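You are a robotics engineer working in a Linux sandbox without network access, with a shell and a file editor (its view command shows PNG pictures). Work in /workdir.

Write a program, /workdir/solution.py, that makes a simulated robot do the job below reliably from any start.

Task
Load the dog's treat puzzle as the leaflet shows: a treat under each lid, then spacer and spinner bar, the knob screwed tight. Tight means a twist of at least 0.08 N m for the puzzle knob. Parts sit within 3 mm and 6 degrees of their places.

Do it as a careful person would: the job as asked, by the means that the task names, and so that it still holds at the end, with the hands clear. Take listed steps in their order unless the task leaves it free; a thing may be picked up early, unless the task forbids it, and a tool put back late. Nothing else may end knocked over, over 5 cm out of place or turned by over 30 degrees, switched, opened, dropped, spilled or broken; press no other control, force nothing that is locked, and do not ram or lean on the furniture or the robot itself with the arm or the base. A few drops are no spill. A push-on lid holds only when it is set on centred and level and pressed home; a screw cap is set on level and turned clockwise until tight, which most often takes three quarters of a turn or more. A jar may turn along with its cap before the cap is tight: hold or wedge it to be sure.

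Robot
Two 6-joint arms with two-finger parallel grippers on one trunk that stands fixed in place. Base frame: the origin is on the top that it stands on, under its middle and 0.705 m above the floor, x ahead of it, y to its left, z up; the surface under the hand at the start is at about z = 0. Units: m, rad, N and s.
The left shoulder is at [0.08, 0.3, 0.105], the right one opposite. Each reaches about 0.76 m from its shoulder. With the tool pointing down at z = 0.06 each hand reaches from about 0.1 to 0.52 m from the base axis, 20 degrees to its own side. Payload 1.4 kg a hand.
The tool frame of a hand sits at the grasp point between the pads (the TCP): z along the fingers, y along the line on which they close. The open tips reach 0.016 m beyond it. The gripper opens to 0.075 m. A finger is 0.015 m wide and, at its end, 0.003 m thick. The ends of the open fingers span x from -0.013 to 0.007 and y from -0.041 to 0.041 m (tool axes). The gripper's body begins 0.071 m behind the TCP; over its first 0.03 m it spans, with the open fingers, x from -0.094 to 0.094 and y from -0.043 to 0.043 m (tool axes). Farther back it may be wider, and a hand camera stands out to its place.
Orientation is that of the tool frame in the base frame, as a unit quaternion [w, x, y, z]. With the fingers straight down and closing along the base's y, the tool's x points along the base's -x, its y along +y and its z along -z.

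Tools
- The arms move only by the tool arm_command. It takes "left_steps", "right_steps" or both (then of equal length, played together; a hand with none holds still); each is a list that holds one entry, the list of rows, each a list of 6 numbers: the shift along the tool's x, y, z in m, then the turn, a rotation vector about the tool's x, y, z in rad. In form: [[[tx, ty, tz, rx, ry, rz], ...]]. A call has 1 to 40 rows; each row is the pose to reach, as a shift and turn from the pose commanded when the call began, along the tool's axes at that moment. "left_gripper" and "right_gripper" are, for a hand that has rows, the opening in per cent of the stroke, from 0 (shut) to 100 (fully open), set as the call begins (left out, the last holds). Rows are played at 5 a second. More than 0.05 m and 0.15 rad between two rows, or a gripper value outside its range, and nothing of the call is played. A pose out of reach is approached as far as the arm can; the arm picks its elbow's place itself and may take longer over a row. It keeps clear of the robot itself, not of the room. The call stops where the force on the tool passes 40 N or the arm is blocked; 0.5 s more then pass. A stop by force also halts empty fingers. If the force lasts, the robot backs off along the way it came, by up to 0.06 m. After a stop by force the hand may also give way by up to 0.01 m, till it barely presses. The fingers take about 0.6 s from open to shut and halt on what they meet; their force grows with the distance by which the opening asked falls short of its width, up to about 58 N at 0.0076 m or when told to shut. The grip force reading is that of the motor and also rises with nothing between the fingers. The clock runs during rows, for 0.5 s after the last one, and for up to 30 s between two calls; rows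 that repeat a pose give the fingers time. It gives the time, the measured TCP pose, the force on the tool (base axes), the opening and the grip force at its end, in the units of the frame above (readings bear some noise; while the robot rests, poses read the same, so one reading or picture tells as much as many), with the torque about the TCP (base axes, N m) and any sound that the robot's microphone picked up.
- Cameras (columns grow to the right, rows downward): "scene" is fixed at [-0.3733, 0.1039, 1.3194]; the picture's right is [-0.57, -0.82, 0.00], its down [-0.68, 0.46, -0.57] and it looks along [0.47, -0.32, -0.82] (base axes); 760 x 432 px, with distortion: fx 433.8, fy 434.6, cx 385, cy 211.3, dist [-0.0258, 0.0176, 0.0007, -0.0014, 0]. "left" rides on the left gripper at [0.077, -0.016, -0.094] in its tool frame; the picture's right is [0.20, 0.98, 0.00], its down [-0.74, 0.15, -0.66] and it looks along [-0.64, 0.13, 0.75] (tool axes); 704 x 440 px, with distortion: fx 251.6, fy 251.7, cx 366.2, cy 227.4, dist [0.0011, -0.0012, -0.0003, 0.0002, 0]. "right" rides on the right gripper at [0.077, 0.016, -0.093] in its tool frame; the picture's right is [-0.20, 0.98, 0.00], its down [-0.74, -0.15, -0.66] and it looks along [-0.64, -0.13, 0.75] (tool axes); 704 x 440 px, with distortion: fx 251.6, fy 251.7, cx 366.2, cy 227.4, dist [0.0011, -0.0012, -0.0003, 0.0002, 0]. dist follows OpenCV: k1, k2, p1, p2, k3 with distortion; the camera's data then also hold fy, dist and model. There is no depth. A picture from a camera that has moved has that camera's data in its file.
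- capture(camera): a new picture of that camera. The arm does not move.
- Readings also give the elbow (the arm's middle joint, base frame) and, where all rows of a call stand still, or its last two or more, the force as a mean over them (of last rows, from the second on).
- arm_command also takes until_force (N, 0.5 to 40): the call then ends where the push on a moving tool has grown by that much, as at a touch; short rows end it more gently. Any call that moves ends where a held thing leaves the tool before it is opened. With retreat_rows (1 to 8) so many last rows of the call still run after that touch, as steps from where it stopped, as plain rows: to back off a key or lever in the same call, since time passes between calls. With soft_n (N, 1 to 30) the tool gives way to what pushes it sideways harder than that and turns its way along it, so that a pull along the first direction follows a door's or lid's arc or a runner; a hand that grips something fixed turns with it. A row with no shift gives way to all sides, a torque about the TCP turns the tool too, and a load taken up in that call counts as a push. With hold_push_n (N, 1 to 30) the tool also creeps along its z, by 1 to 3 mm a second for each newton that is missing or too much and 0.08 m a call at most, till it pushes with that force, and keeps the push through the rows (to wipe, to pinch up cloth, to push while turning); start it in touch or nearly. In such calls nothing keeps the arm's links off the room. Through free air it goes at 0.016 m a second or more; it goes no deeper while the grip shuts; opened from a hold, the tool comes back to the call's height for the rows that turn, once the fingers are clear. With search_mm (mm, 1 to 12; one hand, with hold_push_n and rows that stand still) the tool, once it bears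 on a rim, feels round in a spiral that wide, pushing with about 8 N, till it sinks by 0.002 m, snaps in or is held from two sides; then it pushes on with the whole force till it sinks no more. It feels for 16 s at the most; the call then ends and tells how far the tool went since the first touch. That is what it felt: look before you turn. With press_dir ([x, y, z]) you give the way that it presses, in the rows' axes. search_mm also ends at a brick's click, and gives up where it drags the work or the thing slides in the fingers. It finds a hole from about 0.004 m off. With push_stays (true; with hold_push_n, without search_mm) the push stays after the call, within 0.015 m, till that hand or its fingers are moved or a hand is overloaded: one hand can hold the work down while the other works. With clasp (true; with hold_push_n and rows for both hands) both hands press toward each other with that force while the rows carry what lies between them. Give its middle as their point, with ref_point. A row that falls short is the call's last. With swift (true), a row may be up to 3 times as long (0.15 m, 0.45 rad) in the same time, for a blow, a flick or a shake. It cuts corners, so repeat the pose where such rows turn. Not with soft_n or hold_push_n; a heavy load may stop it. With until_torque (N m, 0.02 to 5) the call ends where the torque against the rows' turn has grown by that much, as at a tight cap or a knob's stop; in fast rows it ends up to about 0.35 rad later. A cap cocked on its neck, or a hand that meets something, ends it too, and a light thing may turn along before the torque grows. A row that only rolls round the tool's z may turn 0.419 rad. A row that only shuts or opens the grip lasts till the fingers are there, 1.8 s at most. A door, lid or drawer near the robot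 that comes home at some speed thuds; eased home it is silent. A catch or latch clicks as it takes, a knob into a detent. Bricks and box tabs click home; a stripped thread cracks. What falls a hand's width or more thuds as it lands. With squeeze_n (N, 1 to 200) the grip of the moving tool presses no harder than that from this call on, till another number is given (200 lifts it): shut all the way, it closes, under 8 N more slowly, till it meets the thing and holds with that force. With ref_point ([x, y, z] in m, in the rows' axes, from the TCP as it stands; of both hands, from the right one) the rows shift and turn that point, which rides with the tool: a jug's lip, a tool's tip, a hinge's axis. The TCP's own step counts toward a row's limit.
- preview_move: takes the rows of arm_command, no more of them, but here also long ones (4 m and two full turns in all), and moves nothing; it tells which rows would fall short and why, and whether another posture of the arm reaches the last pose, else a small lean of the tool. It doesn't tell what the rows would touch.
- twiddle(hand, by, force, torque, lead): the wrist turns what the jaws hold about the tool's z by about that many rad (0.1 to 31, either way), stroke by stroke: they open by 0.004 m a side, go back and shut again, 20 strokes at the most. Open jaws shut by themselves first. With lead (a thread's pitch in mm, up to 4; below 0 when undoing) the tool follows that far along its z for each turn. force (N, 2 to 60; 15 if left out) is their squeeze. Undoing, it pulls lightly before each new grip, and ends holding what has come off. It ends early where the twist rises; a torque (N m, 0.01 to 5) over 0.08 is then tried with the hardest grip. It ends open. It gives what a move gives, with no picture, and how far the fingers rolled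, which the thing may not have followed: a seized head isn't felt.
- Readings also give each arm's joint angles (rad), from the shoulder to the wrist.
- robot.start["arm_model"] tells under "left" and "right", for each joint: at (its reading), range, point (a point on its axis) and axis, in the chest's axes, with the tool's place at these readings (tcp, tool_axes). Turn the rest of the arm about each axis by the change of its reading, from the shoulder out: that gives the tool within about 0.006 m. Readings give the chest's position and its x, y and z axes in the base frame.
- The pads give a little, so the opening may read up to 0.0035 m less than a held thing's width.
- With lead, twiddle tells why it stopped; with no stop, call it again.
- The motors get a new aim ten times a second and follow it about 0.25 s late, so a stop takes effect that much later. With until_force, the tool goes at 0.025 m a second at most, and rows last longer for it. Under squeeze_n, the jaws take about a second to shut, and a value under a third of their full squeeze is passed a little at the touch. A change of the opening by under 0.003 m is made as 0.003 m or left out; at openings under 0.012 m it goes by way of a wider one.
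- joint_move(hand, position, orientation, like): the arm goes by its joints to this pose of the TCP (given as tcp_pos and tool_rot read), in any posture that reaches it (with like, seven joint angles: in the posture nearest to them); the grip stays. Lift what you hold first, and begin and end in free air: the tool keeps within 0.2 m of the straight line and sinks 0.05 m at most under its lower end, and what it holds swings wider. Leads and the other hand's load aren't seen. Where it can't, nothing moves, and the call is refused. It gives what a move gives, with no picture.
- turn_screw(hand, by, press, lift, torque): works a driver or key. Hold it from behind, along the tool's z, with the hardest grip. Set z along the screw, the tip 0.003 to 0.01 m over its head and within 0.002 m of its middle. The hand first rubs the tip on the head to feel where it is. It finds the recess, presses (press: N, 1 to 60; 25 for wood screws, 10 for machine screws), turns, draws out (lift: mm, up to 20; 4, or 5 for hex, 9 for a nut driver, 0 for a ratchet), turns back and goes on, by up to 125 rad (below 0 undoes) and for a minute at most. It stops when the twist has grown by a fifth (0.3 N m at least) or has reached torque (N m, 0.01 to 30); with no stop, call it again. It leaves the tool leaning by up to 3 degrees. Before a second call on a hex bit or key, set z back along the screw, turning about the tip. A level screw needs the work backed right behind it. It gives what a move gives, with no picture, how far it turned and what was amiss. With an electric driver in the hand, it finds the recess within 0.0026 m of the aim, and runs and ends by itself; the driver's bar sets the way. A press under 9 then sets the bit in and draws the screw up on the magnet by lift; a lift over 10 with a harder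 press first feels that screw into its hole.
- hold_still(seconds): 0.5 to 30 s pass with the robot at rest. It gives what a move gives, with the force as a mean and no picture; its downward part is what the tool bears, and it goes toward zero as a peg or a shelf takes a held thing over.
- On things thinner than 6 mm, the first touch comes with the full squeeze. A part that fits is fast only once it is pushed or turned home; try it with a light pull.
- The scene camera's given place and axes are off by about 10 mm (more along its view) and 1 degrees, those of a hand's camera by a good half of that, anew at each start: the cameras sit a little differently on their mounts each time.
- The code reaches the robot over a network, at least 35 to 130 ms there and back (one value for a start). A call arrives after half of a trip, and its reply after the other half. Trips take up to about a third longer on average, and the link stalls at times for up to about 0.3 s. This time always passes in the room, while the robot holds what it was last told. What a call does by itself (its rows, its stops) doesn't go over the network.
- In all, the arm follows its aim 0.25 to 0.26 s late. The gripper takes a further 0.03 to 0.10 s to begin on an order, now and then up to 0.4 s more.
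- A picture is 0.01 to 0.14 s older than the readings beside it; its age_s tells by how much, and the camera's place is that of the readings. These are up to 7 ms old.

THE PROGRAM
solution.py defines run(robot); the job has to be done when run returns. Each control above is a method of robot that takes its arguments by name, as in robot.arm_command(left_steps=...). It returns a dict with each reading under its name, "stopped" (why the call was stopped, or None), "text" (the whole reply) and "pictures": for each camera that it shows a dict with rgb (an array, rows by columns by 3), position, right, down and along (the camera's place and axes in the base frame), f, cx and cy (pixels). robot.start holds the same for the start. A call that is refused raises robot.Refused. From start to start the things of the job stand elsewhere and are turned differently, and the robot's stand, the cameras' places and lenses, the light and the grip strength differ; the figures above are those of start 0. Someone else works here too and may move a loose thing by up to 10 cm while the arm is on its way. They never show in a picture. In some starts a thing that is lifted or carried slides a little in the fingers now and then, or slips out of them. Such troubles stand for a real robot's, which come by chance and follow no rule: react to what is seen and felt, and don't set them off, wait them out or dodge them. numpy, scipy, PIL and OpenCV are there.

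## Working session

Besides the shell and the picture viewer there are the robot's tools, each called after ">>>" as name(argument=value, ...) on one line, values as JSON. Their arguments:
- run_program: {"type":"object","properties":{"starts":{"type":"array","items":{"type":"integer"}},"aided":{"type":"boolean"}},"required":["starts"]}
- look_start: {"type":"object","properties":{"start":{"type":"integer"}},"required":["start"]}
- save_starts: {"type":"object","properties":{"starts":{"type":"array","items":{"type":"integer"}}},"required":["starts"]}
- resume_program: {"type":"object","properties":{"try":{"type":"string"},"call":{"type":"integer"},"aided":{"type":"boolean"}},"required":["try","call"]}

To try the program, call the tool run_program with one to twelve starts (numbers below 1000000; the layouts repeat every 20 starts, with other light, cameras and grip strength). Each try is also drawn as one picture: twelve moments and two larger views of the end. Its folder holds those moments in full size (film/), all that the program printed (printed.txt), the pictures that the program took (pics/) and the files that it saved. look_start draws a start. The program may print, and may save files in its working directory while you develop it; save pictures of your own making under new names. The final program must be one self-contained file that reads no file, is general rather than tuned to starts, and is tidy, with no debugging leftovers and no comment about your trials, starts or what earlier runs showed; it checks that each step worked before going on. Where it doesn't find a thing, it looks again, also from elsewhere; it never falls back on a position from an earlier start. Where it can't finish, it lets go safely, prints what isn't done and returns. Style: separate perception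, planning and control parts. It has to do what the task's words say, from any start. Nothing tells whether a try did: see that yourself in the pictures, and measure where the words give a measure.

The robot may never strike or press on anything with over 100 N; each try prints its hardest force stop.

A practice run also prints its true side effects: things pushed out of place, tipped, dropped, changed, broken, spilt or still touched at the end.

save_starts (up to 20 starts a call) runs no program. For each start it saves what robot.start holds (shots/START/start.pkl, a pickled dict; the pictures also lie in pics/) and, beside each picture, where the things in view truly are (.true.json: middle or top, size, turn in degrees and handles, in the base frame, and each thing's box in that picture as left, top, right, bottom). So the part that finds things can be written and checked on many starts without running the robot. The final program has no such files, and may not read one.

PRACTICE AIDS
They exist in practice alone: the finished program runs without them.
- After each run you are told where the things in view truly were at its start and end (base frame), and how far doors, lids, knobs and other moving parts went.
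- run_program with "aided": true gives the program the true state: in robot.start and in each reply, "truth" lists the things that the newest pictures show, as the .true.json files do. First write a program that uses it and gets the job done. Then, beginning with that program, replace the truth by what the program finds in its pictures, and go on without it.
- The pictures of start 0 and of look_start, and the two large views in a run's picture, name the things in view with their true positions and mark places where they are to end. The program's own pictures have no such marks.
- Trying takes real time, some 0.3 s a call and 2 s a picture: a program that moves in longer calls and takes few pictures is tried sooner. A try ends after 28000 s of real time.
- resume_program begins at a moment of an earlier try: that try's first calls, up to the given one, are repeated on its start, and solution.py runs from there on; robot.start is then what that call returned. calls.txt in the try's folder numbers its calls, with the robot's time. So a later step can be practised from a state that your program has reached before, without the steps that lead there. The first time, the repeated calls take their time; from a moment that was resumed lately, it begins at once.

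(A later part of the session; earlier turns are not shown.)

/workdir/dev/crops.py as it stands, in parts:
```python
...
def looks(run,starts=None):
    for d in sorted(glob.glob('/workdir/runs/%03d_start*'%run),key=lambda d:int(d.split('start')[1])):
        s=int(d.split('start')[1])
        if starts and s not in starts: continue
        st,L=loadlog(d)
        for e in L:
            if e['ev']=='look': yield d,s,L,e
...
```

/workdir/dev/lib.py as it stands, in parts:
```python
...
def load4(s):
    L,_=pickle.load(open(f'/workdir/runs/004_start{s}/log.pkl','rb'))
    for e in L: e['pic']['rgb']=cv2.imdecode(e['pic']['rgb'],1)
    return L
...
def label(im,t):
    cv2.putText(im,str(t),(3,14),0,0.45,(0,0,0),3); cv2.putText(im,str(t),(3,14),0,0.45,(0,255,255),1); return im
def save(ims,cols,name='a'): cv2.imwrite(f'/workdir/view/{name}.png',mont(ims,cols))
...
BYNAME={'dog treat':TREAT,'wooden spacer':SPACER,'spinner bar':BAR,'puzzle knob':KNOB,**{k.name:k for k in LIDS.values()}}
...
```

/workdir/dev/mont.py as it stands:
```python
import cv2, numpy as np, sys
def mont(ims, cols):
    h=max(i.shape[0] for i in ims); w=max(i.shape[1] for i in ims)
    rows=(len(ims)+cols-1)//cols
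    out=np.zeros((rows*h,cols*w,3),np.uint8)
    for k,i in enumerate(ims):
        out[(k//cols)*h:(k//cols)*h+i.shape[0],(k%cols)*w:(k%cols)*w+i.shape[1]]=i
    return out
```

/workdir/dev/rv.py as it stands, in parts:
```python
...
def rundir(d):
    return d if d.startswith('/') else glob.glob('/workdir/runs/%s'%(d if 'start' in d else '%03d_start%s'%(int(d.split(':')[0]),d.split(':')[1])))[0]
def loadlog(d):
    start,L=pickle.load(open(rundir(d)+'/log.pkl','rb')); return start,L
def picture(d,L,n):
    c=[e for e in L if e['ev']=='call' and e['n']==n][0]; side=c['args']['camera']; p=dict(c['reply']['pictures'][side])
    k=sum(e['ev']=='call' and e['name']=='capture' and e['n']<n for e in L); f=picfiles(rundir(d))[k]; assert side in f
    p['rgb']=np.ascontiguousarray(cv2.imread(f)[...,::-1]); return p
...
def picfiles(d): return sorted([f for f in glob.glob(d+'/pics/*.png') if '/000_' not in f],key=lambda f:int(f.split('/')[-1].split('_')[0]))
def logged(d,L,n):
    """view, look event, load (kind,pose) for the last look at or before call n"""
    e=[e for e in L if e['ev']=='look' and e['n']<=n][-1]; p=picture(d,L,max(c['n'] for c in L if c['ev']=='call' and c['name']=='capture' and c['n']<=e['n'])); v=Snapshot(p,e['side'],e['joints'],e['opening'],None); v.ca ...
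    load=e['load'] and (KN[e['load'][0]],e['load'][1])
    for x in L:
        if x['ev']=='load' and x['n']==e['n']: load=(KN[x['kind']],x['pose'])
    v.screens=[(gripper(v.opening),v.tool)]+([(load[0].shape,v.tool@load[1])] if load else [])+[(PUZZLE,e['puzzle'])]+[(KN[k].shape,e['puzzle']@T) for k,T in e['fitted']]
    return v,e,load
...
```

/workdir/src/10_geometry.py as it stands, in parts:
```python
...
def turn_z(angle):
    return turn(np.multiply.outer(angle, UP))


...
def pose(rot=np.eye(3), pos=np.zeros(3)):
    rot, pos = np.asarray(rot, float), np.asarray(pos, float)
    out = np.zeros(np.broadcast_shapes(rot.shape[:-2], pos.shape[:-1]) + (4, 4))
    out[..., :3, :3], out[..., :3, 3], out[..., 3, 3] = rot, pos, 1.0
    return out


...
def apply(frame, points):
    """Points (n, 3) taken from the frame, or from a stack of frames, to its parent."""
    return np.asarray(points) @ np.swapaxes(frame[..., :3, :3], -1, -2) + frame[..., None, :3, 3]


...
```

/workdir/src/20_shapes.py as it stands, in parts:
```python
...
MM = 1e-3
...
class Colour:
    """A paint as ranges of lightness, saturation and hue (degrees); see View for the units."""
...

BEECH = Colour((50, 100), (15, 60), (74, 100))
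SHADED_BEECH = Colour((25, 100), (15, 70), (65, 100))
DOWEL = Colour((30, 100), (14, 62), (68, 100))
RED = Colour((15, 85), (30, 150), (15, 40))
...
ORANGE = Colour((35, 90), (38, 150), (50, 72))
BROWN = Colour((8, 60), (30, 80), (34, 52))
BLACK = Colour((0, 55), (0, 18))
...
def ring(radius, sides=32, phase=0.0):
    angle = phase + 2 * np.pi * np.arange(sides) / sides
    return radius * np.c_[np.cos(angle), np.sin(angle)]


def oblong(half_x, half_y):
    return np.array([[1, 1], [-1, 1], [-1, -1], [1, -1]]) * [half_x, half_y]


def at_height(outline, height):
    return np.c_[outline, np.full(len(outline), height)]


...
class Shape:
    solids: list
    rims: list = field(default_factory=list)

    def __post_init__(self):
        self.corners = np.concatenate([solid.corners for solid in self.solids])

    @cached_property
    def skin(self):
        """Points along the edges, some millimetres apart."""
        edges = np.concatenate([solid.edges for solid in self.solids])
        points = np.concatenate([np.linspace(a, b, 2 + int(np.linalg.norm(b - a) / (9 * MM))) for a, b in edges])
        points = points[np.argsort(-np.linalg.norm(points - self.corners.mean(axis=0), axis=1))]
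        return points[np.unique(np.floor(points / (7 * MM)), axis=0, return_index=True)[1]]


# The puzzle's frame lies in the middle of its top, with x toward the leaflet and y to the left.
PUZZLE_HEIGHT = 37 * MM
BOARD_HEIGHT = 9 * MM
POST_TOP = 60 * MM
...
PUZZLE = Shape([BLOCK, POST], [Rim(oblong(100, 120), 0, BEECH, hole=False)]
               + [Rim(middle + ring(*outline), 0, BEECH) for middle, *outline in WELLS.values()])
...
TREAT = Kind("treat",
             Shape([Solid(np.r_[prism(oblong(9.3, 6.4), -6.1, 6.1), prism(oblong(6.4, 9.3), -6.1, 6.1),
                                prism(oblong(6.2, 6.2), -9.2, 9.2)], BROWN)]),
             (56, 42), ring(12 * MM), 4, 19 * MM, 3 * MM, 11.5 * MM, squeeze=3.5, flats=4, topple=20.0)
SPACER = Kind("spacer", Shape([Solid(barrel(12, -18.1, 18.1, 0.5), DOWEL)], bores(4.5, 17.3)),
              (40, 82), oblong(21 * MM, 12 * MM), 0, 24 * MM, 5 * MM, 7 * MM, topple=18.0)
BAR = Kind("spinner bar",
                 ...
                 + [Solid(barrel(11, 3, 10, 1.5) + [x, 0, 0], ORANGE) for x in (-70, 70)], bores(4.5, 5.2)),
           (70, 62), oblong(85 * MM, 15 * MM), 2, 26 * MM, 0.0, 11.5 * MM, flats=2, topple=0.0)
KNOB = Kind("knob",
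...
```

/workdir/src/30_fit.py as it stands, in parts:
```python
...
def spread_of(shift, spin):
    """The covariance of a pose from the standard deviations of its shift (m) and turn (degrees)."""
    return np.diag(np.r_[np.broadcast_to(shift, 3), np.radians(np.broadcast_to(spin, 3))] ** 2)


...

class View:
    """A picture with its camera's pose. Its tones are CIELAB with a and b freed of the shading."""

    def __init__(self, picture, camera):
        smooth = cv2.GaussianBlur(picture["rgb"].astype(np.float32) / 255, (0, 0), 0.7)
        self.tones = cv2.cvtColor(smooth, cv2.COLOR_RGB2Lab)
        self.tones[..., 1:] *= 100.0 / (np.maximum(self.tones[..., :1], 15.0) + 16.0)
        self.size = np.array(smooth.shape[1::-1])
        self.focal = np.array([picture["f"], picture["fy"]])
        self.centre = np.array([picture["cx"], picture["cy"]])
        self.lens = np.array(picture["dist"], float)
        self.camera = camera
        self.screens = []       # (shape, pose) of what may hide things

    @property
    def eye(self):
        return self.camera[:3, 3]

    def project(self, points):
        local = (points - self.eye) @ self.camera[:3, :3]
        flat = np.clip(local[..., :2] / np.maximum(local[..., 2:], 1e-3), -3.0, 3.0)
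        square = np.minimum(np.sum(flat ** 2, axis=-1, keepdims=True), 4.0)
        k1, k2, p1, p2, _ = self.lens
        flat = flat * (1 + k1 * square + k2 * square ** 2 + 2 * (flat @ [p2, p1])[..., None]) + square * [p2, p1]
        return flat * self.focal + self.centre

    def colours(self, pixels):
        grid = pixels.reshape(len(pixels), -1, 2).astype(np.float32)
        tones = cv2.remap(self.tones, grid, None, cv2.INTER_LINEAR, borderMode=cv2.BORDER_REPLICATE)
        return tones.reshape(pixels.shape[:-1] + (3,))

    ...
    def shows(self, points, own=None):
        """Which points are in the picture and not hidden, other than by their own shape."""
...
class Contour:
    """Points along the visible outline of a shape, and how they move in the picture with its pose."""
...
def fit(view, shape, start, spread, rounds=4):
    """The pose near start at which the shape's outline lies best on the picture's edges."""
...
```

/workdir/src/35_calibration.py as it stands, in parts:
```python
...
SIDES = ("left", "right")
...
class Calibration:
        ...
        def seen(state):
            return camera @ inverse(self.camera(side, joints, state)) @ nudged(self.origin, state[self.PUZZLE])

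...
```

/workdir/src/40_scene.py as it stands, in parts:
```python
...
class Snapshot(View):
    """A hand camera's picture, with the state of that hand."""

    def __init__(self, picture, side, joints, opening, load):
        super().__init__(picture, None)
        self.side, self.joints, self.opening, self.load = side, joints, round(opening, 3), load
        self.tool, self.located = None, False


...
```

View /workdir/view/a.png

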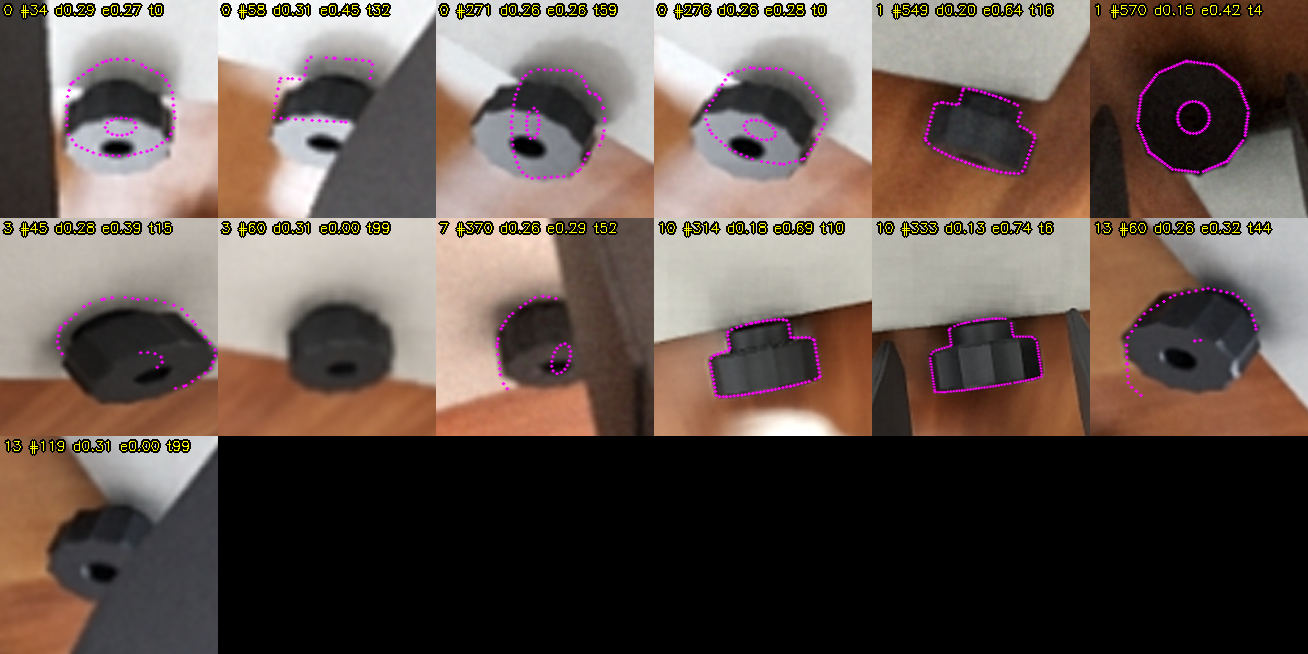

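View /workdir/view/b.png

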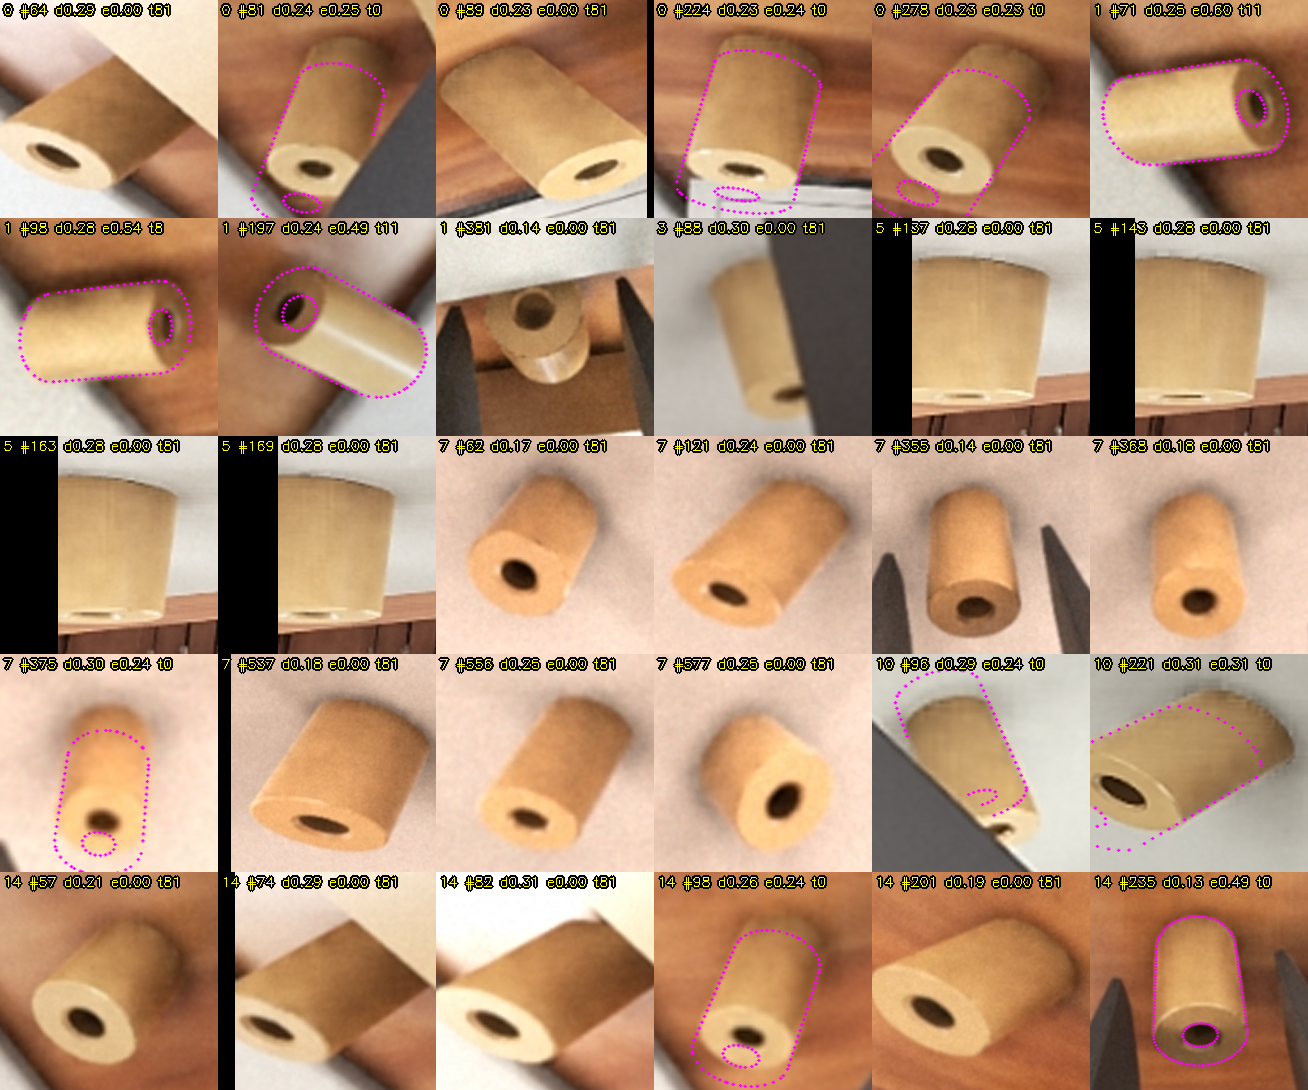

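```bash
cd /workdir/dev && cat > an17.py <<'E'
from crops import *
import collections
np.set_printoptions(formatter={'float':lambda x:'%5.2f'%x})
R=collections.defaultdict(lambda:collections.defaultdict(list)); rng=np.random.default_rng(0)
for d,s,L,e in looks(6):
    if rng.random()>.25: continue
    v,e,load=logged(d,L,e['n']); rgb=cv2.GaussianBlur(v.rgb,(0,0),1).astype(float)
    def samp(nm,P,own=None):
        P=P[v.shows(P,own)&(np.linalg.norm(P-v.eye,axis=1)<.33)]
        if len(P)>10:
            px=v.project(P).astype(int); c=rgb[px[:,1],px[:,0]]; c=c[(c.max(1)<250)]
            if len(c)>10: R[s,e['side']][nm].append(np.median(np.c_[c[:,0]/c[:,1],c[:,2]/c[:,1],c[:,1]/255],0))
    g=at_height(np.mgrid[-1:1:15j,-1:1:15j].reshape(2,-1).T,0)
    for t in e['truth']:
        if 'board' in t['name']: samp('board',g*[.15,.1,0]+[*t['centre'][:2],.009])
    samp('top',apply(e['puzzle'],g*[.09,.11,0]),PUZZLE)
    samp('table',np.r_[g*[.1,.02,0]+[.35,e['puzzle'][1,3]+.17,0],g*[.1,.02,0]+[.35,e['puzzle'][1,3]-.17,0]])
for k,v in sorted(R.items()):
    print('%2d %5s'%k,*['%s %s sd %.3f'%(nm,np.median(v[nm],0),np.std(np.array(v[nm])[:,1])) for nm in ('board','top','table') if v[nm]])
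E
python an17.py
```

```text
 0  left board [ 1.05  0.97  0.83] sd 0.003 top [ 1.21  0.75  0.76] sd 0.043 table [ 1.47  0.65  0.55] sd 0.015
 0 right board [ 1.00  0.99  0.86] sd 0.003 top [ 1.16  0.74  0.74] sd 0.011 table [ 1.45  0.66  0.48] sd 0.026
 1  left board [ 0.99  1.00  0.84] sd 0.005 top [ 1.13  0.76  0.73] sd 0.019 table [ 1.38  0.71  0.52] sd 0.022
 1 right board [ 1.01  0.95  0.86] sd 0.005 top [ 1.17  0.71  0.77] sd 0.025 table [ 1.44  0.65  0.54] sd 0.020
 3  left board [ 1.00  0.97  0.92] sd 0.004 top [ 1.19  0.70  0.76] sd 0.000 table [ 1.19  0.79  0.70] sd 0.149
 3 right board [ 1.03  0.96  0.78] sd 0.005 top [ 1.21  0.70  0.66] sd 0.012 table [ 1.49  0.65  0.46] sd 0.022
 5  left board [ 0.97  0.99  0.90] sd 0.003
 5 right board [ 1.02  0.97  0.82] sd 0.006 top [ 1.20  0.70  0.67] sd 0.014 table [ 1.50  0.65  0.45] sd 0.076
 7  left board [ 1.07  0.95  0.81] sd 0.006 top [ 1.29  0.67  0.69] sd 0.012 table [ 1.57  0.63  0.50] sd 0.013
 7 right board [ 1.15  0.91  0.80] sd 0.003 top [ 1.38  0.63  0.63] sd 0.033 table [ 1.74  0.62  0.49] sd 0.021
10  left board [ 1.06  0.94  0.88] sd 0.016 top [ 1.24  0.68  0.74] sd 0.002 table [ 1.50  0.63  0.56] sd 0.012
10 right board [ 1.01  0.95  0.80] sd 0.006 top [ 1.17  0.70  0.72] sd 0.011 table [ 1.41  0.67  0.44] sd 0.024
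13  left board [ 1.01  1.01  0.83] sd 0.100 top [ 1.21  0.73  0.64] sd 0.009 table [ 1.50  0.70  0.40] sd 0.016
13 right board [ 0.99  1.01  0.80] sd 0.132 top [ 1.16  0.76  0.70] sd 0.018 table [ 1.53  0.70  0.37] sd 0.044
14  left board [ 1.06  0.94  0.83] sd 0.002 top [ 1.27  0.69  0.67] sd 0.013 table [ 1.58  0.65  0.46] sd 0.106
14 right board [ 1.04  0.95  0.87] sd 0.003 top [ 1.22  0.70  0.72] sd 0.011 table [ 1.56  0.64  0.47] sd 0.016
```

>>> save_starts(starts=[20,21,22,23,24,25,26,27,28,29,30,31,32,33,34,35,36,37,38,39])

```text
shots/20: start.pkl, pics/000_scene.true.json, pics/000_right.true.json, pics/000_left.true.json
shots/21: start.pkl, pics/000_scene.true.json, pics/000_right.true.json, pics/000_left.true.json
shots/22: start.pkl, pics/000_scene.true.json, pics/000_right.true.json, pics/000_left.true.json
shots/23: start.pkl, pics/000_scene.true.json, pics/000_right.true.json, pics/000_left.true.json
shots/24: start.pkl, pics/000_scene.true.json, pics/000_right.true.json, pics/000_left.true.json
shots/25: start.pkl, pics/000_scene.true.json, pics/000_right.true.json, pics/000_left.true.json
shots/26: start.pkl, pics/000_scene.true.json, pics/000_right.true.json, pics/000_left.true.json
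shots/27: start.pkl, pics/000_scene.true.json, pics/000_right.true.json, pics/000_left.true.json
shots/28: start.pkl, pics/000_scene.true.json, pics/000_right.true.json, pics/000_left.true.json
shots/29: start.pkl, pics/000_scene.true.json, pics/000_right.true.json, pics/000_left.true.json
shots/30: start.pkl, pics/000_scene.true.json, pics/000_right.true.json, pics/000_left.true.json
shots/31: start.pkl, pics/000_scene.true.json, pics/000_right.true.json, pics/000_left.true.json
shots/32: start.pkl, pics/000_scene.true.json, pics/000_right.true.json, pics/000_left.true.json
shots/33: start.pkl, pics/000_scene.true.json, pics/000_right.true.json, pics/000_left.true.json
shots/34: start.pkl, pics/000_scene.true.json, pics/000_right.true.json, pics/000_left.true.json
shots/35: start.pkl, pics/000_scene.true.json, pics/000_right.true.json, pics/000_left.true.json
shots/36: start.pkl, pics/000_scene.true.json, pics/000_right.true.json, pics/000_left.true.json
shots/37: start.pkl, pics/000_scene.true.json, pics/000_right.true.json, pics/000_left.true.json
shots/38: start.pkl, pics/000_scene.true.json, pics/000_right.true.json, pics/000_left.true.json
shots/39: start.pkl, pics/000_scene.true.json, pics/000_right.true.json, pics/000_left.true.json
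```

```bash
cd /workdir/dev && python - <<'E'
from lib import *
ims=[label(cv2.resize(cv2.imread(f'/workdir/shots/{s}/pics/000_{"right" if s%2 else "left"}.png'),(352,220),interpolation=cv2.INTER_AREA),s) for s in range(20,40)]
save(ims,4)
E
```

```text
(no output)
```

View /workdir/view/a.png

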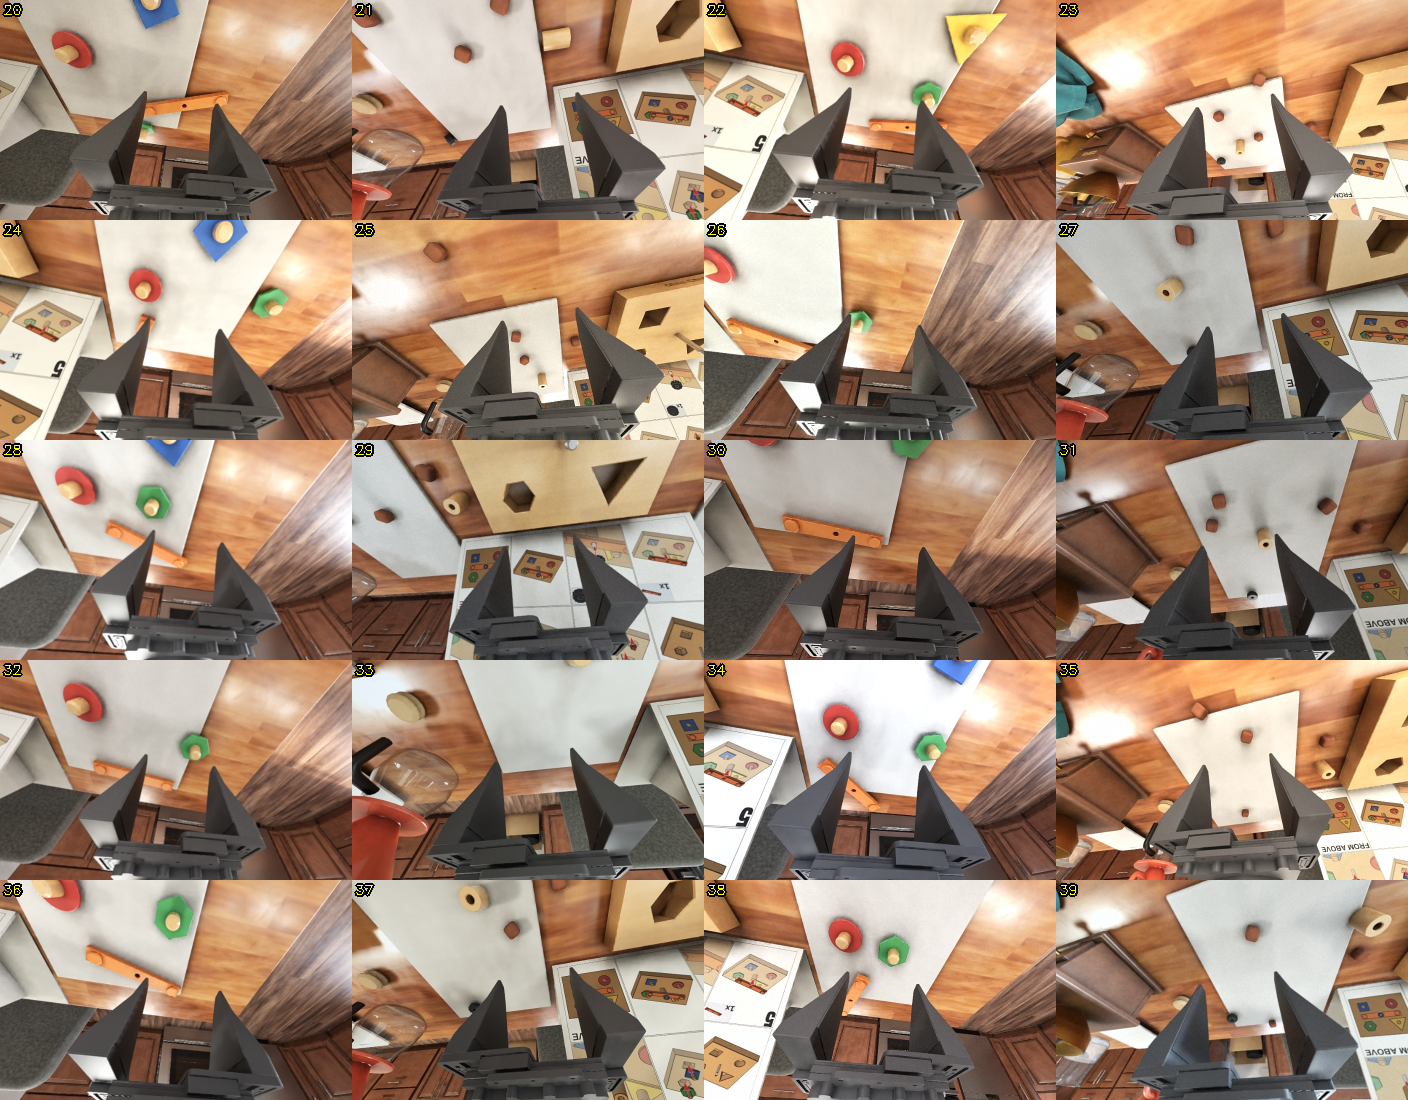

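```bash
cd /workdir && python - <<'E'
p='src/30_fit.py'; s=open(p).read()
a=s.index('class View:'); b=s.index('        self.focal = ')
s=s[:a]+'''def colour_cast(views):
    """A camera's colour cast, as gains of red, green and blue, from the white things that it has seen."""
    rgb = np.concatenate([cv2.blur(view.rgb, (5, 5))[:320:4, ::4].reshape(-1, 3) for view in views]) + 0.5
    rgb = rgb[(rgb[:, 1] > 110) & (rgb.max(axis=1) < 245)]
    counts, red, blue = np.histogram2d(rgb[:, 0] / rgb[:, 1], rgb[:, 2] / rgb[:, 1], 40, [(0.88, 1.28), (0.81, 1.21)])
    row, column = np.unravel_index(cv2.GaussianBlur(counts, (0, 0), 1.0).argmax(), counts.shape)
    return np.array([red[row], 1.0, blue[column]]) / [1.015, 1.0, 0.96] if counts.sum() > 200 else np.ones(3)


class View:
    """A picture with its camera's pose."""

    def __init__(self, picture, camera, cast=np.ones(3)):
        self.rgb, self.cast = picture["rgb"], cast
        self.size = np.array(self.rgb.shape[1::-1])
'''+s[b:]
s=s.replace('''    @property
    def eye(self):''','''    @cached_property
    def tones(self):
        """The picture in CIELAB, freed of the camera's cast, and a and b freed of the shading as well."""
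        smooth = cv2.GaussianBlur(self.rgb.astype(np.float32) / 255, (0, 0), 0.7)
        clipped = np.clip((smooth.min(axis=2, keepdims=True) - 0.88) / 0.12, 0.0, 1.0)
        smooth /= self.cast + clipped * (1.0 - self.cast)
        tones = cv2.cvtColor(np.minimum(smooth, 1.0), cv2.COLOR_RGB2Lab)
        tones[..., 1:] *= 100.0 / (np.maximum(tones[..., :1], 15.0) + 16.0)
        return tones

    @property
    def eye(self):''',1)
open(p,'w').write(s)
p='src/40_scene.py'; s=open(p).read()
s=s.replace('''    def __init__(self, picture, side, joints, opening, load):
        super().__init__(picture, None)''','''    def __init__(self, picture, cast, side, joints, opening, load):
        super().__init__(picture, None, cast)''')
open(p,'w').write(s)
p='dev/rv.py'; s=open(p).read()
s=s.replace("v=Snapshot(p,e['side']","v=Snapshot(p,cast_of(d,L,e['side']),e['side']").replace("def logged(d,L,n):","""CAST={}
def cast_of(d,L,side):
    if (rundir(d),side) not in CAST:
        CAST[rundir(d),side]=colour_cast([View(picture(d,L,c['n']),None) for c in [c for c in L if c['ev']=='call' and c['name']=='capture' and c['args']['camera']==side][:6]])
    return CAST[rundir(d),side]
def logged(d,L,n):""")
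open(p,'w').write(s)
E
cd dev && cat > an18.py <<'E'
from crops import *
import collections
np.set_printoptions(formatter={'float':lambda x:'%4.0f'%x})
R=collections.defaultdict(list); rng=np.random.default_rng(0)
for d,s,L,e in looks(6):
    if rng.random()>.4: continue
    v,e,load=logged(d,L,e['n'])
    def samp(nm,P,own=None):
        P=P[v.shows(P,own)&(np.linalg.norm(P-v.eye,axis=1)<.3)]
        if len(P)>2:
            t=v.colours(v.project(P)); R[nm]+=list(np.c_[t[:,0],np.hypot(t[:,1],t[:,2]),np.degrees(np.arctan2(t[:,2],t[:,1]))][rng.integers(len(P),size=6)])
    g=at_height(np.mgrid[-1:1:15j,-1:1:15j].reshape(2,-1).T,0)
    for t in e['truth']:
        if 'board' in t['name']: samp('board',g*[.15,.1,0]+[*t['centre'][:2],.009])
        k=BYNAME.get(t['name'])
        if k and np.linalg.norm(v.eye-t['centre'])<.25 and not t.get('tilt') and t['centre'][2]>.007 and not (k is TREAT and t['centre'][2]==.016) and k.turns not in (3,6):
            T=pose(turn_z(np.radians(t['yaw'])),t['centre']); m=fit(v,k.shape,T,spread_of([4*MM,4*MM,2*MM],2))
            if m.support<.35: continue
            c=Contour(v,k.shape,m.pose)
            for i,p in enumerate(c.pieces):
                px=(c.pixels-3*c.normals)[c.owner==i]
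                if len(px)>5 and i in (0,2) and p.colour is not Lighter:
                    t_=v.colours(px); R[k.name+str(i)]+=list(np.c_[t_[:,0],np.hypot(t_[:,1],t_[:,2]),np.degrees(np.arctan2(t_[:,2],t_[:,1]))][rng.integers(len(px),size=10)])
    samp('top',apply(e['puzzle'],np.r_[g*[.02,.11,0],g*[.09,.02,0]]),PUZZLE)
    if s not in (3,5,13): samp('table',np.r_[g*[.1,.02,0]+[.35,e['puzzle'][1,3]+.17,0],g*[.1,.02,0]+[.35,e['puzzle'][1,3]-.17,0]])
for k,v in sorted(R.items()): q=np.quantile(v,[.02,.1,.5,.9,.98],axis=0).T; print('%14s'%k,len(v),'L',q[0],'S',q[1],'H',q[2])
print({(k[0].split('start')[1],k[1][0]):'%.2f %.2f'%(v[0],v[2]) for k,v in CAST.items()})
E
python an18.py
```

```text
         board 2238 L [  43   70   84   93   97] S [   2    3    4    8   64] H [-124   67   85   95  110]
         knob0 570 L [   7   14   20   32   56] S [   1    1    4   11   18] H [-138  -73   44   86  132]
    round lid0 870 L [  31   39   48   57   77] S [  27   59   82   93   98] H [  23   30   33   35   69]
    round lid2 830 L [  31   39   62   85   91] S [  20   25   44   59   75] H [  49   58   70   83  101]
       spacer0 670 L [  28   38   64   83   88] S [  23   29   40   57   65] H [  59   63   73   82   89]
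  spinner bar0 440 L [  35   43   63   73   79] S [  34   45   64   78   88] H [  49   51   59   68   83]
  spinner bar2 60 L [  55   60   65   90   91] S [  11   13   64   68   69] H [  58   60   61   65   67]
   square lid0 1100 L [  22   31   44   57   69] S [  14   35   66   75   80] H [ -85  -81  -78  -75   22]
   square lid2 1050 L [  20   31   61   81   90] S [  11   19   33   44   50] H [  12   50   70   81   95]
         table 1152 L [  35   45   58   75   87] S [   5   29   52   62   66] H [  50   52   60   73   91]
           top 1560 L [  51   62   75   85   91] S [   8   27   35   41   45] H [  68   73   79   83   97]
        treat0 830 L [  10   16   34   47   52] S [  37   47   56   62   67] H [  42   44   47   49   51]
{('0', 'r'): '0.99 1.03', ('0', 'l'): '1.02 1.00', ('1', 'r'): '1.00 0.99', ('1', 'l'): '0.97 1.04', ('3', 'r'): '1.00 1.00', ('3', 'l'): '1.25 0.88', ('5', 'r'): '1.00 1.00', ('5', 'l'): '0.96 1.03', ('7', 'r'): '1.12 0.95', ('7', 'l'): '1.04 0.98', ('10', 'l'): '1.04 0.97', ('10', 'r'): '0.99 0.99', ('13', 'r'): '0.97 1.05', ('13', 'l'): '0.99 1.04', ('14', 'r'): '1.01 0.99', ('14', 'l'): '1.04 0.97'}
```

```bash
cd /workdir && python - <<'E'
p='src/30_fit.py'; s=open(p).read()
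a=s.index('    counts, red, blue'); b=s.index('class View:')
s=s[:a]+'''    ticks = np.arange(-0.2, 0.201, 0.01)
    counts = np.histogram2d(*np.log(rgb[:, ::2] / rgb[:, 1:2] / [1.02, 0.965]).T, [np.r_[ticks, 0.21] - 0.005] * 2)[0]
    peaks = cv2.GaussianBlur(counts, (0, 0), 1.0) - cv2.GaussianBlur(counts, (0, 0), 3.0) + 1.0
    usual = np.exp(-0.5 * (ticks / 0.08) ** 2)
    red, blue = np.unravel_index(np.argmax(peaks * np.outer(usual, usual)), peaks.shape)
    return np.exp([ticks[red], 0.0, ticks[blue]])


'''+s[b:]
open(p,'w').write(s)
p='src/20_shapes.py'; s=open(p).read()
s=s.replace("BEECH = Colour((50, 100), (15, 60), (74, 100))","BEECH = Colour((50, 100), (15, 55), (73, 98))")
s=s.replace("DOWEL = Colour((30, 100), (14, 62), (68, 100))","DOWEL = Colour((25, 100), (14, 62), (63, 95))")
s=s.replace("BROWN = Colour((8, 60), (30, 80), (34, 52))","BROWN = Colour((8, 58), (30, 75), (36, 51))")
s=s.replace("(56, 42), ring(12 * MM)","(56, 45), ring(12 * MM)").replace("(40, 82), oblong(21 * MM, 12 * MM)","(39, 78), oblong(21 * MM, 12 * MM)").replace("(70, 62), oblong(85","(68, 60), oblong(85")
open(p,'w').write(s)
E
cd dev && python - <<'E'
from crops import *
for d in sorted(glob.glob('/workdir/runs/006_start*')):
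    st,L=loadlog(d); print(d[-3:],[cast_of(d,L,s)[::2] for s in SIDES],end='; ')
print()
for s in S4:
    L=load4(s); print(s,[colour_cast([View(e['pic'],None) for e in L if e['side']==sd][:6])[::2] for sd in SIDES],end='; ')
E
OUT=b KEEP=1 python det6.py 6 "dog treat" 130 > /tmp/o2 & KEEP=1 python det6.py 6 "wooden spacer" 110; wait; cat /tmp/o2
```

```text
rt0 [array([1.03, 1.  ]), array([0.98, 1.03])]; rt1 [array([0.97, 1.04]), array([0.99, 0.99])]; t10 [array([1.04, 0.97]), array([0.99, 0.99])]; t13 [array([0.99, 1.04]), array([0.97, 1.05])]; t14 [array([1.04, 0.97]), array([1.02, 0.99])]; rt3 [array([0.98, 1.02]), array([1.01, 1.  ])]; rt5 [array([0.95, 1.03]), array([1., 1.])]; rt7 [array([1.05, 0.98]), array([1.12, 0.95])]; 
0 [array([1.03, 1.  ]), array([0.98, 1.03])]; 1 [array([0.97, 1.04]), array([0.99, 0.99])]; 3 [array([0.98, 1.01]), array([1.01, 1.  ])]; 4 [array([1.02, 0.98]), array([1.01, 0.96])]; 5 [array([0.95, 1.03]), array([1., 1.])]; 6 [array([0.99, 0.96]), array([0.99, 0.99])]; 9 [array([0.96, 1.01]), array([1.02, 0.99])]; 10 [array([1.04, 0.97]), array([0.99, 0.99])]; 12 [array([1.  , 1.02]), array([1., 1.])]; 13 [array([0.98, 1.04]), array([0.97, 1.05])]; 16 [array([0.99, 1.02]), array([1.09, 0.95])]; 18 [array([0.99, 1.02]), array([0.98, 1.01])]; wooden spacer 0 0.14 n 7 found 7 sure 7 med sup 0.76 tilt ok 7 err [2.87 1.02 0.21]
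wooden spacer 0.14 0.18 n 9 found 8 sure 8 med sup 0.71 tilt ok 8 err [4.71 4.99 0.2 ]
wooden spacer 0.18 0.24 n 25 found 24 sure 22 med sup 0.67 tilt ok 23 err [2.36 3.05 0.22]
wooden spacer 0.24 0.5 n 30 found 25 sure 19 med sup 0.69 tilt ok 21 err [3.27 4.59 1.82]
FP 56 [(np.float64(0.33), 7, 375), (np.float64(0.31), 13, 390), (np.float64(0.3), 7, 381), (np.float64(0.3), 5, 85), (np.float64(0.28), 7, 368), (np.float64(0.28), 0, 278)]
dog treat 0 0.14 n 21 found 21 sure 19 med sup 0.86 tilt ok 18 err [2.88 3.56 0.1 ]
dog treat 0.14 0.18 n 26 found 26 sure 24 med sup 0.84 tilt ok 20 err [1.9  2.59 0.1 ]
dog treat 0.18 0.24 n 30 found 30 sure 30 med sup 0.87 tilt ok 27 err [1.72 2.45 0.09]
dog treat 0.24 0.5 n 11 found 10 sure 9 med sup 0.88 tilt ok 10 err [3.47 4.84 0.14]
FP 164 [(np.float64(0.43), 14, 34), (np.float64(0.39), 5, 34), (np.float64(0.37), 14, 43), (np.float64(0.33), 13, 60), (np.float64(0.33), 13, 40), (np.float64(0.3), 14, 32)]
```

```bash
cd /workdir/dev && OUT=c KEEP=1 python det6.py 6 "spinner bar" 120 > /tmp/o2 & cd /workdir/dev; for k in "round lid" "triangular lid" "hexagonal lid" "square lid"; do OUT=d KEEP=1 python det6.py 6 "$k" 40 .24 | grep -v FP; done; wait; cat /tmp/o2; python -c "
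import cv2,numpy as np
a,b=cv2.imread('/workdir/view/b.png'),cv2.imread('/workdir/view/c.png'); w=max(a.shape[1],b.shape[1]); f=lambda x:cv2.copyMakeBorder(x,0,0,0,w-x.shape[1],0)
cv2.imwrite('/workdir/view/e.png',np.vstack([f(a),f(b)[:660]]))"
```

```text
round lid 0 0.14 n 5 found 5 sure 5 med sup 0.67 tilt ok 5 err [2.08 1.66 0.81]
round lid 0.14 0.18 n 8 found 8 sure 7 med sup 0.82 tilt ok 8 err [2.98 1.25 0.9 ]
round lid 0.18 0.24 n 14 found 14 sure 14 med sup 0.80 tilt ok 14 err [2.76 0.83 0.84]
triangular lid 0 0.14 n 7 found 5 sure 4 med sup 0.66 tilt ok 4 err [8.49 6.87 0.44]
triangular lid 0.14 0.18 n 7 found 7 sure 7 med sup 0.81 tilt ok 7 err [9.01 5.59 0.21]
triangular lid 0.18 0.24 n 9 found 9 sure 8 med sup 0.80 tilt ok 9 err [ 5.71 10.45  0.22]
hexagonal lid 0 0.14 n 12 found 12 sure 11 med sup 0.72 tilt ok 11 err [1.17 1.54 0.53]
hexagonal lid 0.14 0.18 n 17 found 17 sure 17 med sup 0.86 tilt ok 17 err [1.52 1.67 0.39]
hexagonal lid 0.18 0.24 n 10 found 10 sure 10 med sup 0.84 tilt ok 10 err [1.84 2.18 0.74]
square lid 0 0.14 n 6 found 6 sure 6 med sup 0.60 tilt ok 6 err [2.22 2.95 0.57]
square lid 0.14 0.18 n 10 found 10 sure 10 med sup 0.80 tilt ok 10 err [2.67 1.77 0.62]
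square lid 0.18 0.24 n 7 found 6 sure 4 med sup 0.61 tilt ok 6 err [6.04 2.92 0.83]
spinner bar 0 0.14 n 16 found 13 sure 10 med sup 0.61 tilt ok 12 err [2.8  1.7  2.07]
spinner bar 0.14 0.18 n 32 found 29 sure 25 med sup 0.75 tilt ok 28 err [2.31 1.18 2.2 ]
spinner bar 0.18 0.24 n 9 found 1 sure 0 med sup 0.00 tilt ok 1 err [ 4.6  14.    2.17]
spinner bar 0.24 0.5 n 37 found 14 sure 14 med sup 0.00 tilt ok 14 err [4.88 2.6  2.44]
FP 88 [(np.float64(0.38), 14, 273), (np.float64(0.37), 0, 381), (np.float64(0.36), 3, 301), (np.float64(0.35), 1, 181), (np.float64(0.35), 1, 172), (np.float64(0.35), 1, 165)]
```

View /workdir/view/e.png

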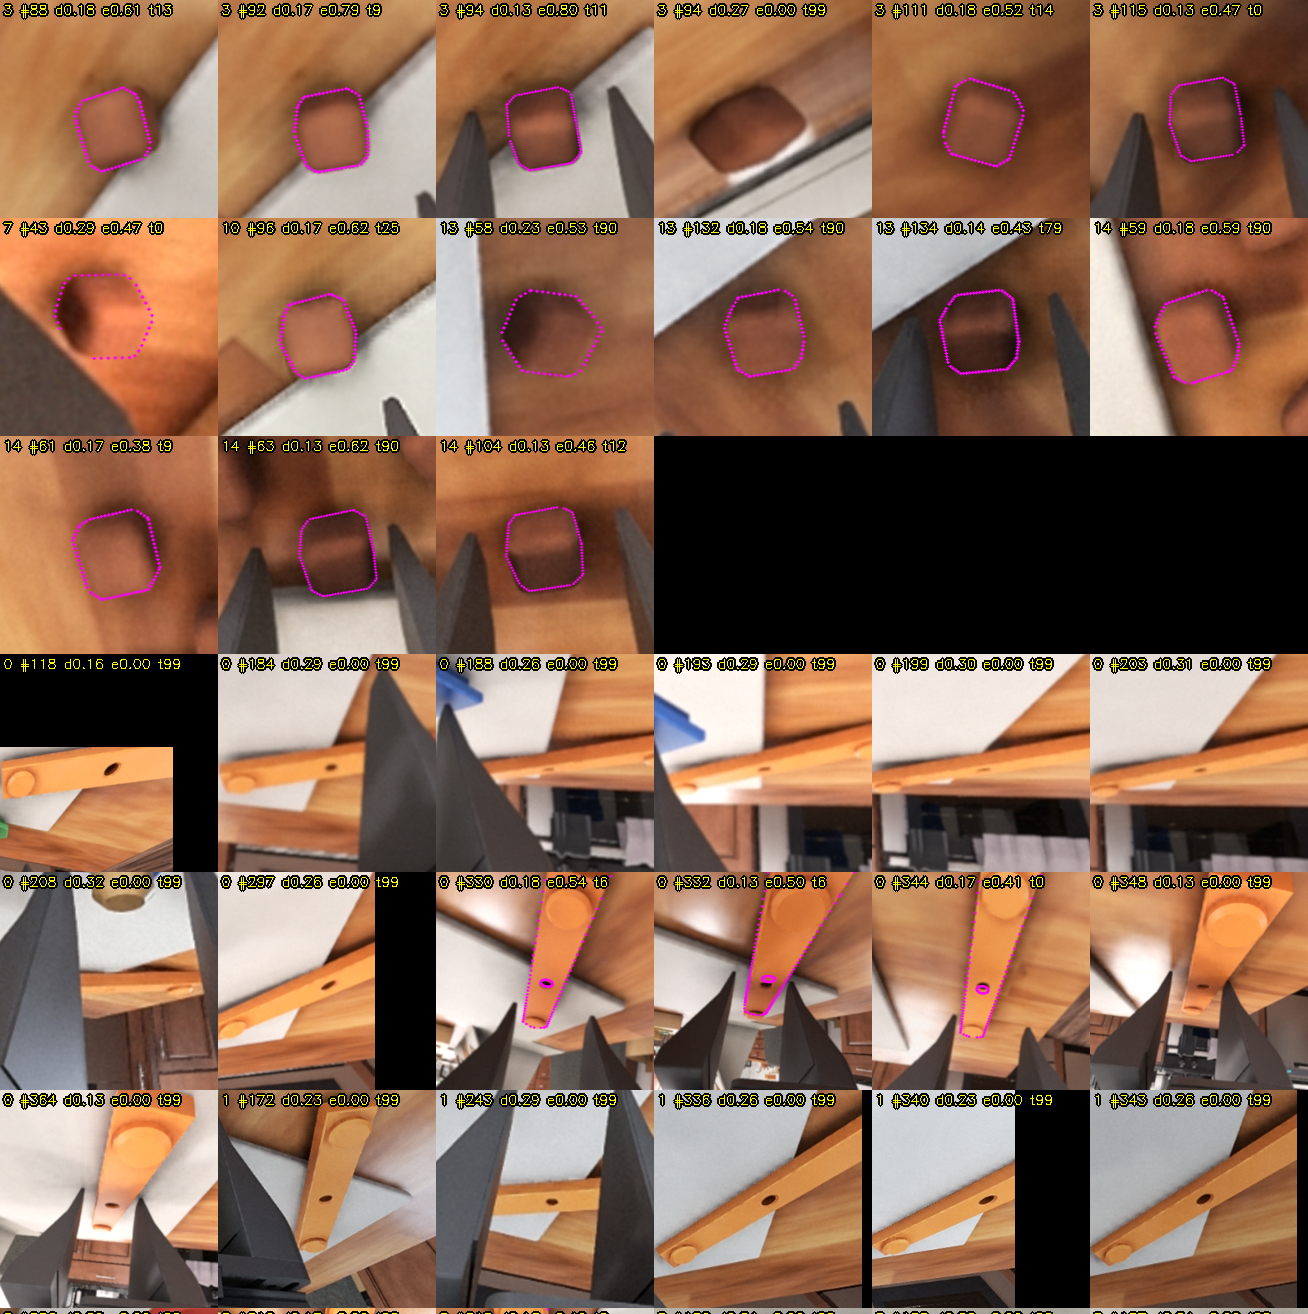

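```bash
cd /workdir/runs && grep -hE "STOPPED|REFUSED" 006_start*/printed.txt | cut -c1-260; grep -E "SETBACK|GAVE" 006_start*/printed.txt | sed 's/.printed.txt:/ /; s/006_start//' | awk '{printf "%s#%s ",$1,$2; $1=$2=$3=$4=""; print}' | sed 's/  */ /g' | tr '\n' ';' | cut -c1-3000; cd ../dev; python - <<'E'
from crops import *
print()
prev={}
for d,s,L,e in looks(6):
    for t in e['truth']:
        if t['name'] in BYNAME and t['name']!='dog treat':
            p=np.array(t['centre']); k=(s,t['name'])
            held=e['load'] and t['name'].endswith(e['load'][0])
            if k in prev and not held and not prev[k][1] and np.linalg.norm(p-prev[k][0])>.004: print(s,prev[k][2],e['n'],t['name'],prev[k][0],p)
            prev[k]=(p,held,e['n'])
E
```

```text
317 492s STOPPED arm_command stopped in row 5 (right hand): the arm was blocked (forearm on something outside); the commanded pose is now the measured one
0#195 the puzzle is not where it was;0#261 the square lid does not go in;0#336 the spinner bar cannot be fitted as it is held;0#352 the spinner bar cannot be fitted as it is held;0#369 the spinner bar cannot be fitted as it is held;0#386 the spinner bar cannot be fitted as it is held;0#394 UP the spinner bar would not go in its place;0#399 the knob is not where it was;0#404 no grasp suits the knob;0#417 the hand cannot get there;0#482 UP no knob is to be found;1#474 the spinner bar cannot be fitted as it is held;1#596 the knob looks different each time;1#609 the knob looks different each time;1#624 the knob looks different each time;1#627 UP the knob would not go in its place;10#283 the spinner bar cannot be fitted as it is held;10#317 stopped in row 5 (right hand): the arm was blocked (forearm on something outside); the commanded pose is now the measured one;10#326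 the hand does not get to the knob;10#354 the knob looks different each time;10#357 UP the knob would not go in its place;13#123 the fingers did not close on the treat;13#225 the hexagonal lid does not go in;13#344 the round lid is not where it was;13#378 the spacer cannot be fitted as it is held;13#481 the hand does not get to the knob;13#494 the knob looks different each time;13#528 no grasp suits the knob;13#531 UP the knob would not go in its place;14#34 the treat is not where it was;14#332 the knob looks different each time;14#345 the knob looks different each time;14#359 the knob looks different each time;14#377 UP the knob would not go in its place;3#360 the knob looks different each time;3#388 the knob looks different each time;3#391 UP the knob would not go in its place;5#186 the hexagonal lid does not go in;5#326 no grasp suits the spinner bar;5#366 the spinner bar is not where it was;5#471 UP no spinner bar is to be found;7#99 the treat is not where it was;7#355 the spacer is not where it was;7#370 the spacer is not where it was;7#416 UP no spacer is to be found;7#447 the spinner bar looks different each time;7#546 the knob looks different each time;7#560 the knob is not where it was;7#659 UP no knob is to be found;

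0 186 188 square lid [0.32 0.24 0.03] [0.32 0.24 0.03]
13 342 344 round lid [0.33 0.39 0.03] [0.31 0.46 0.03]
```

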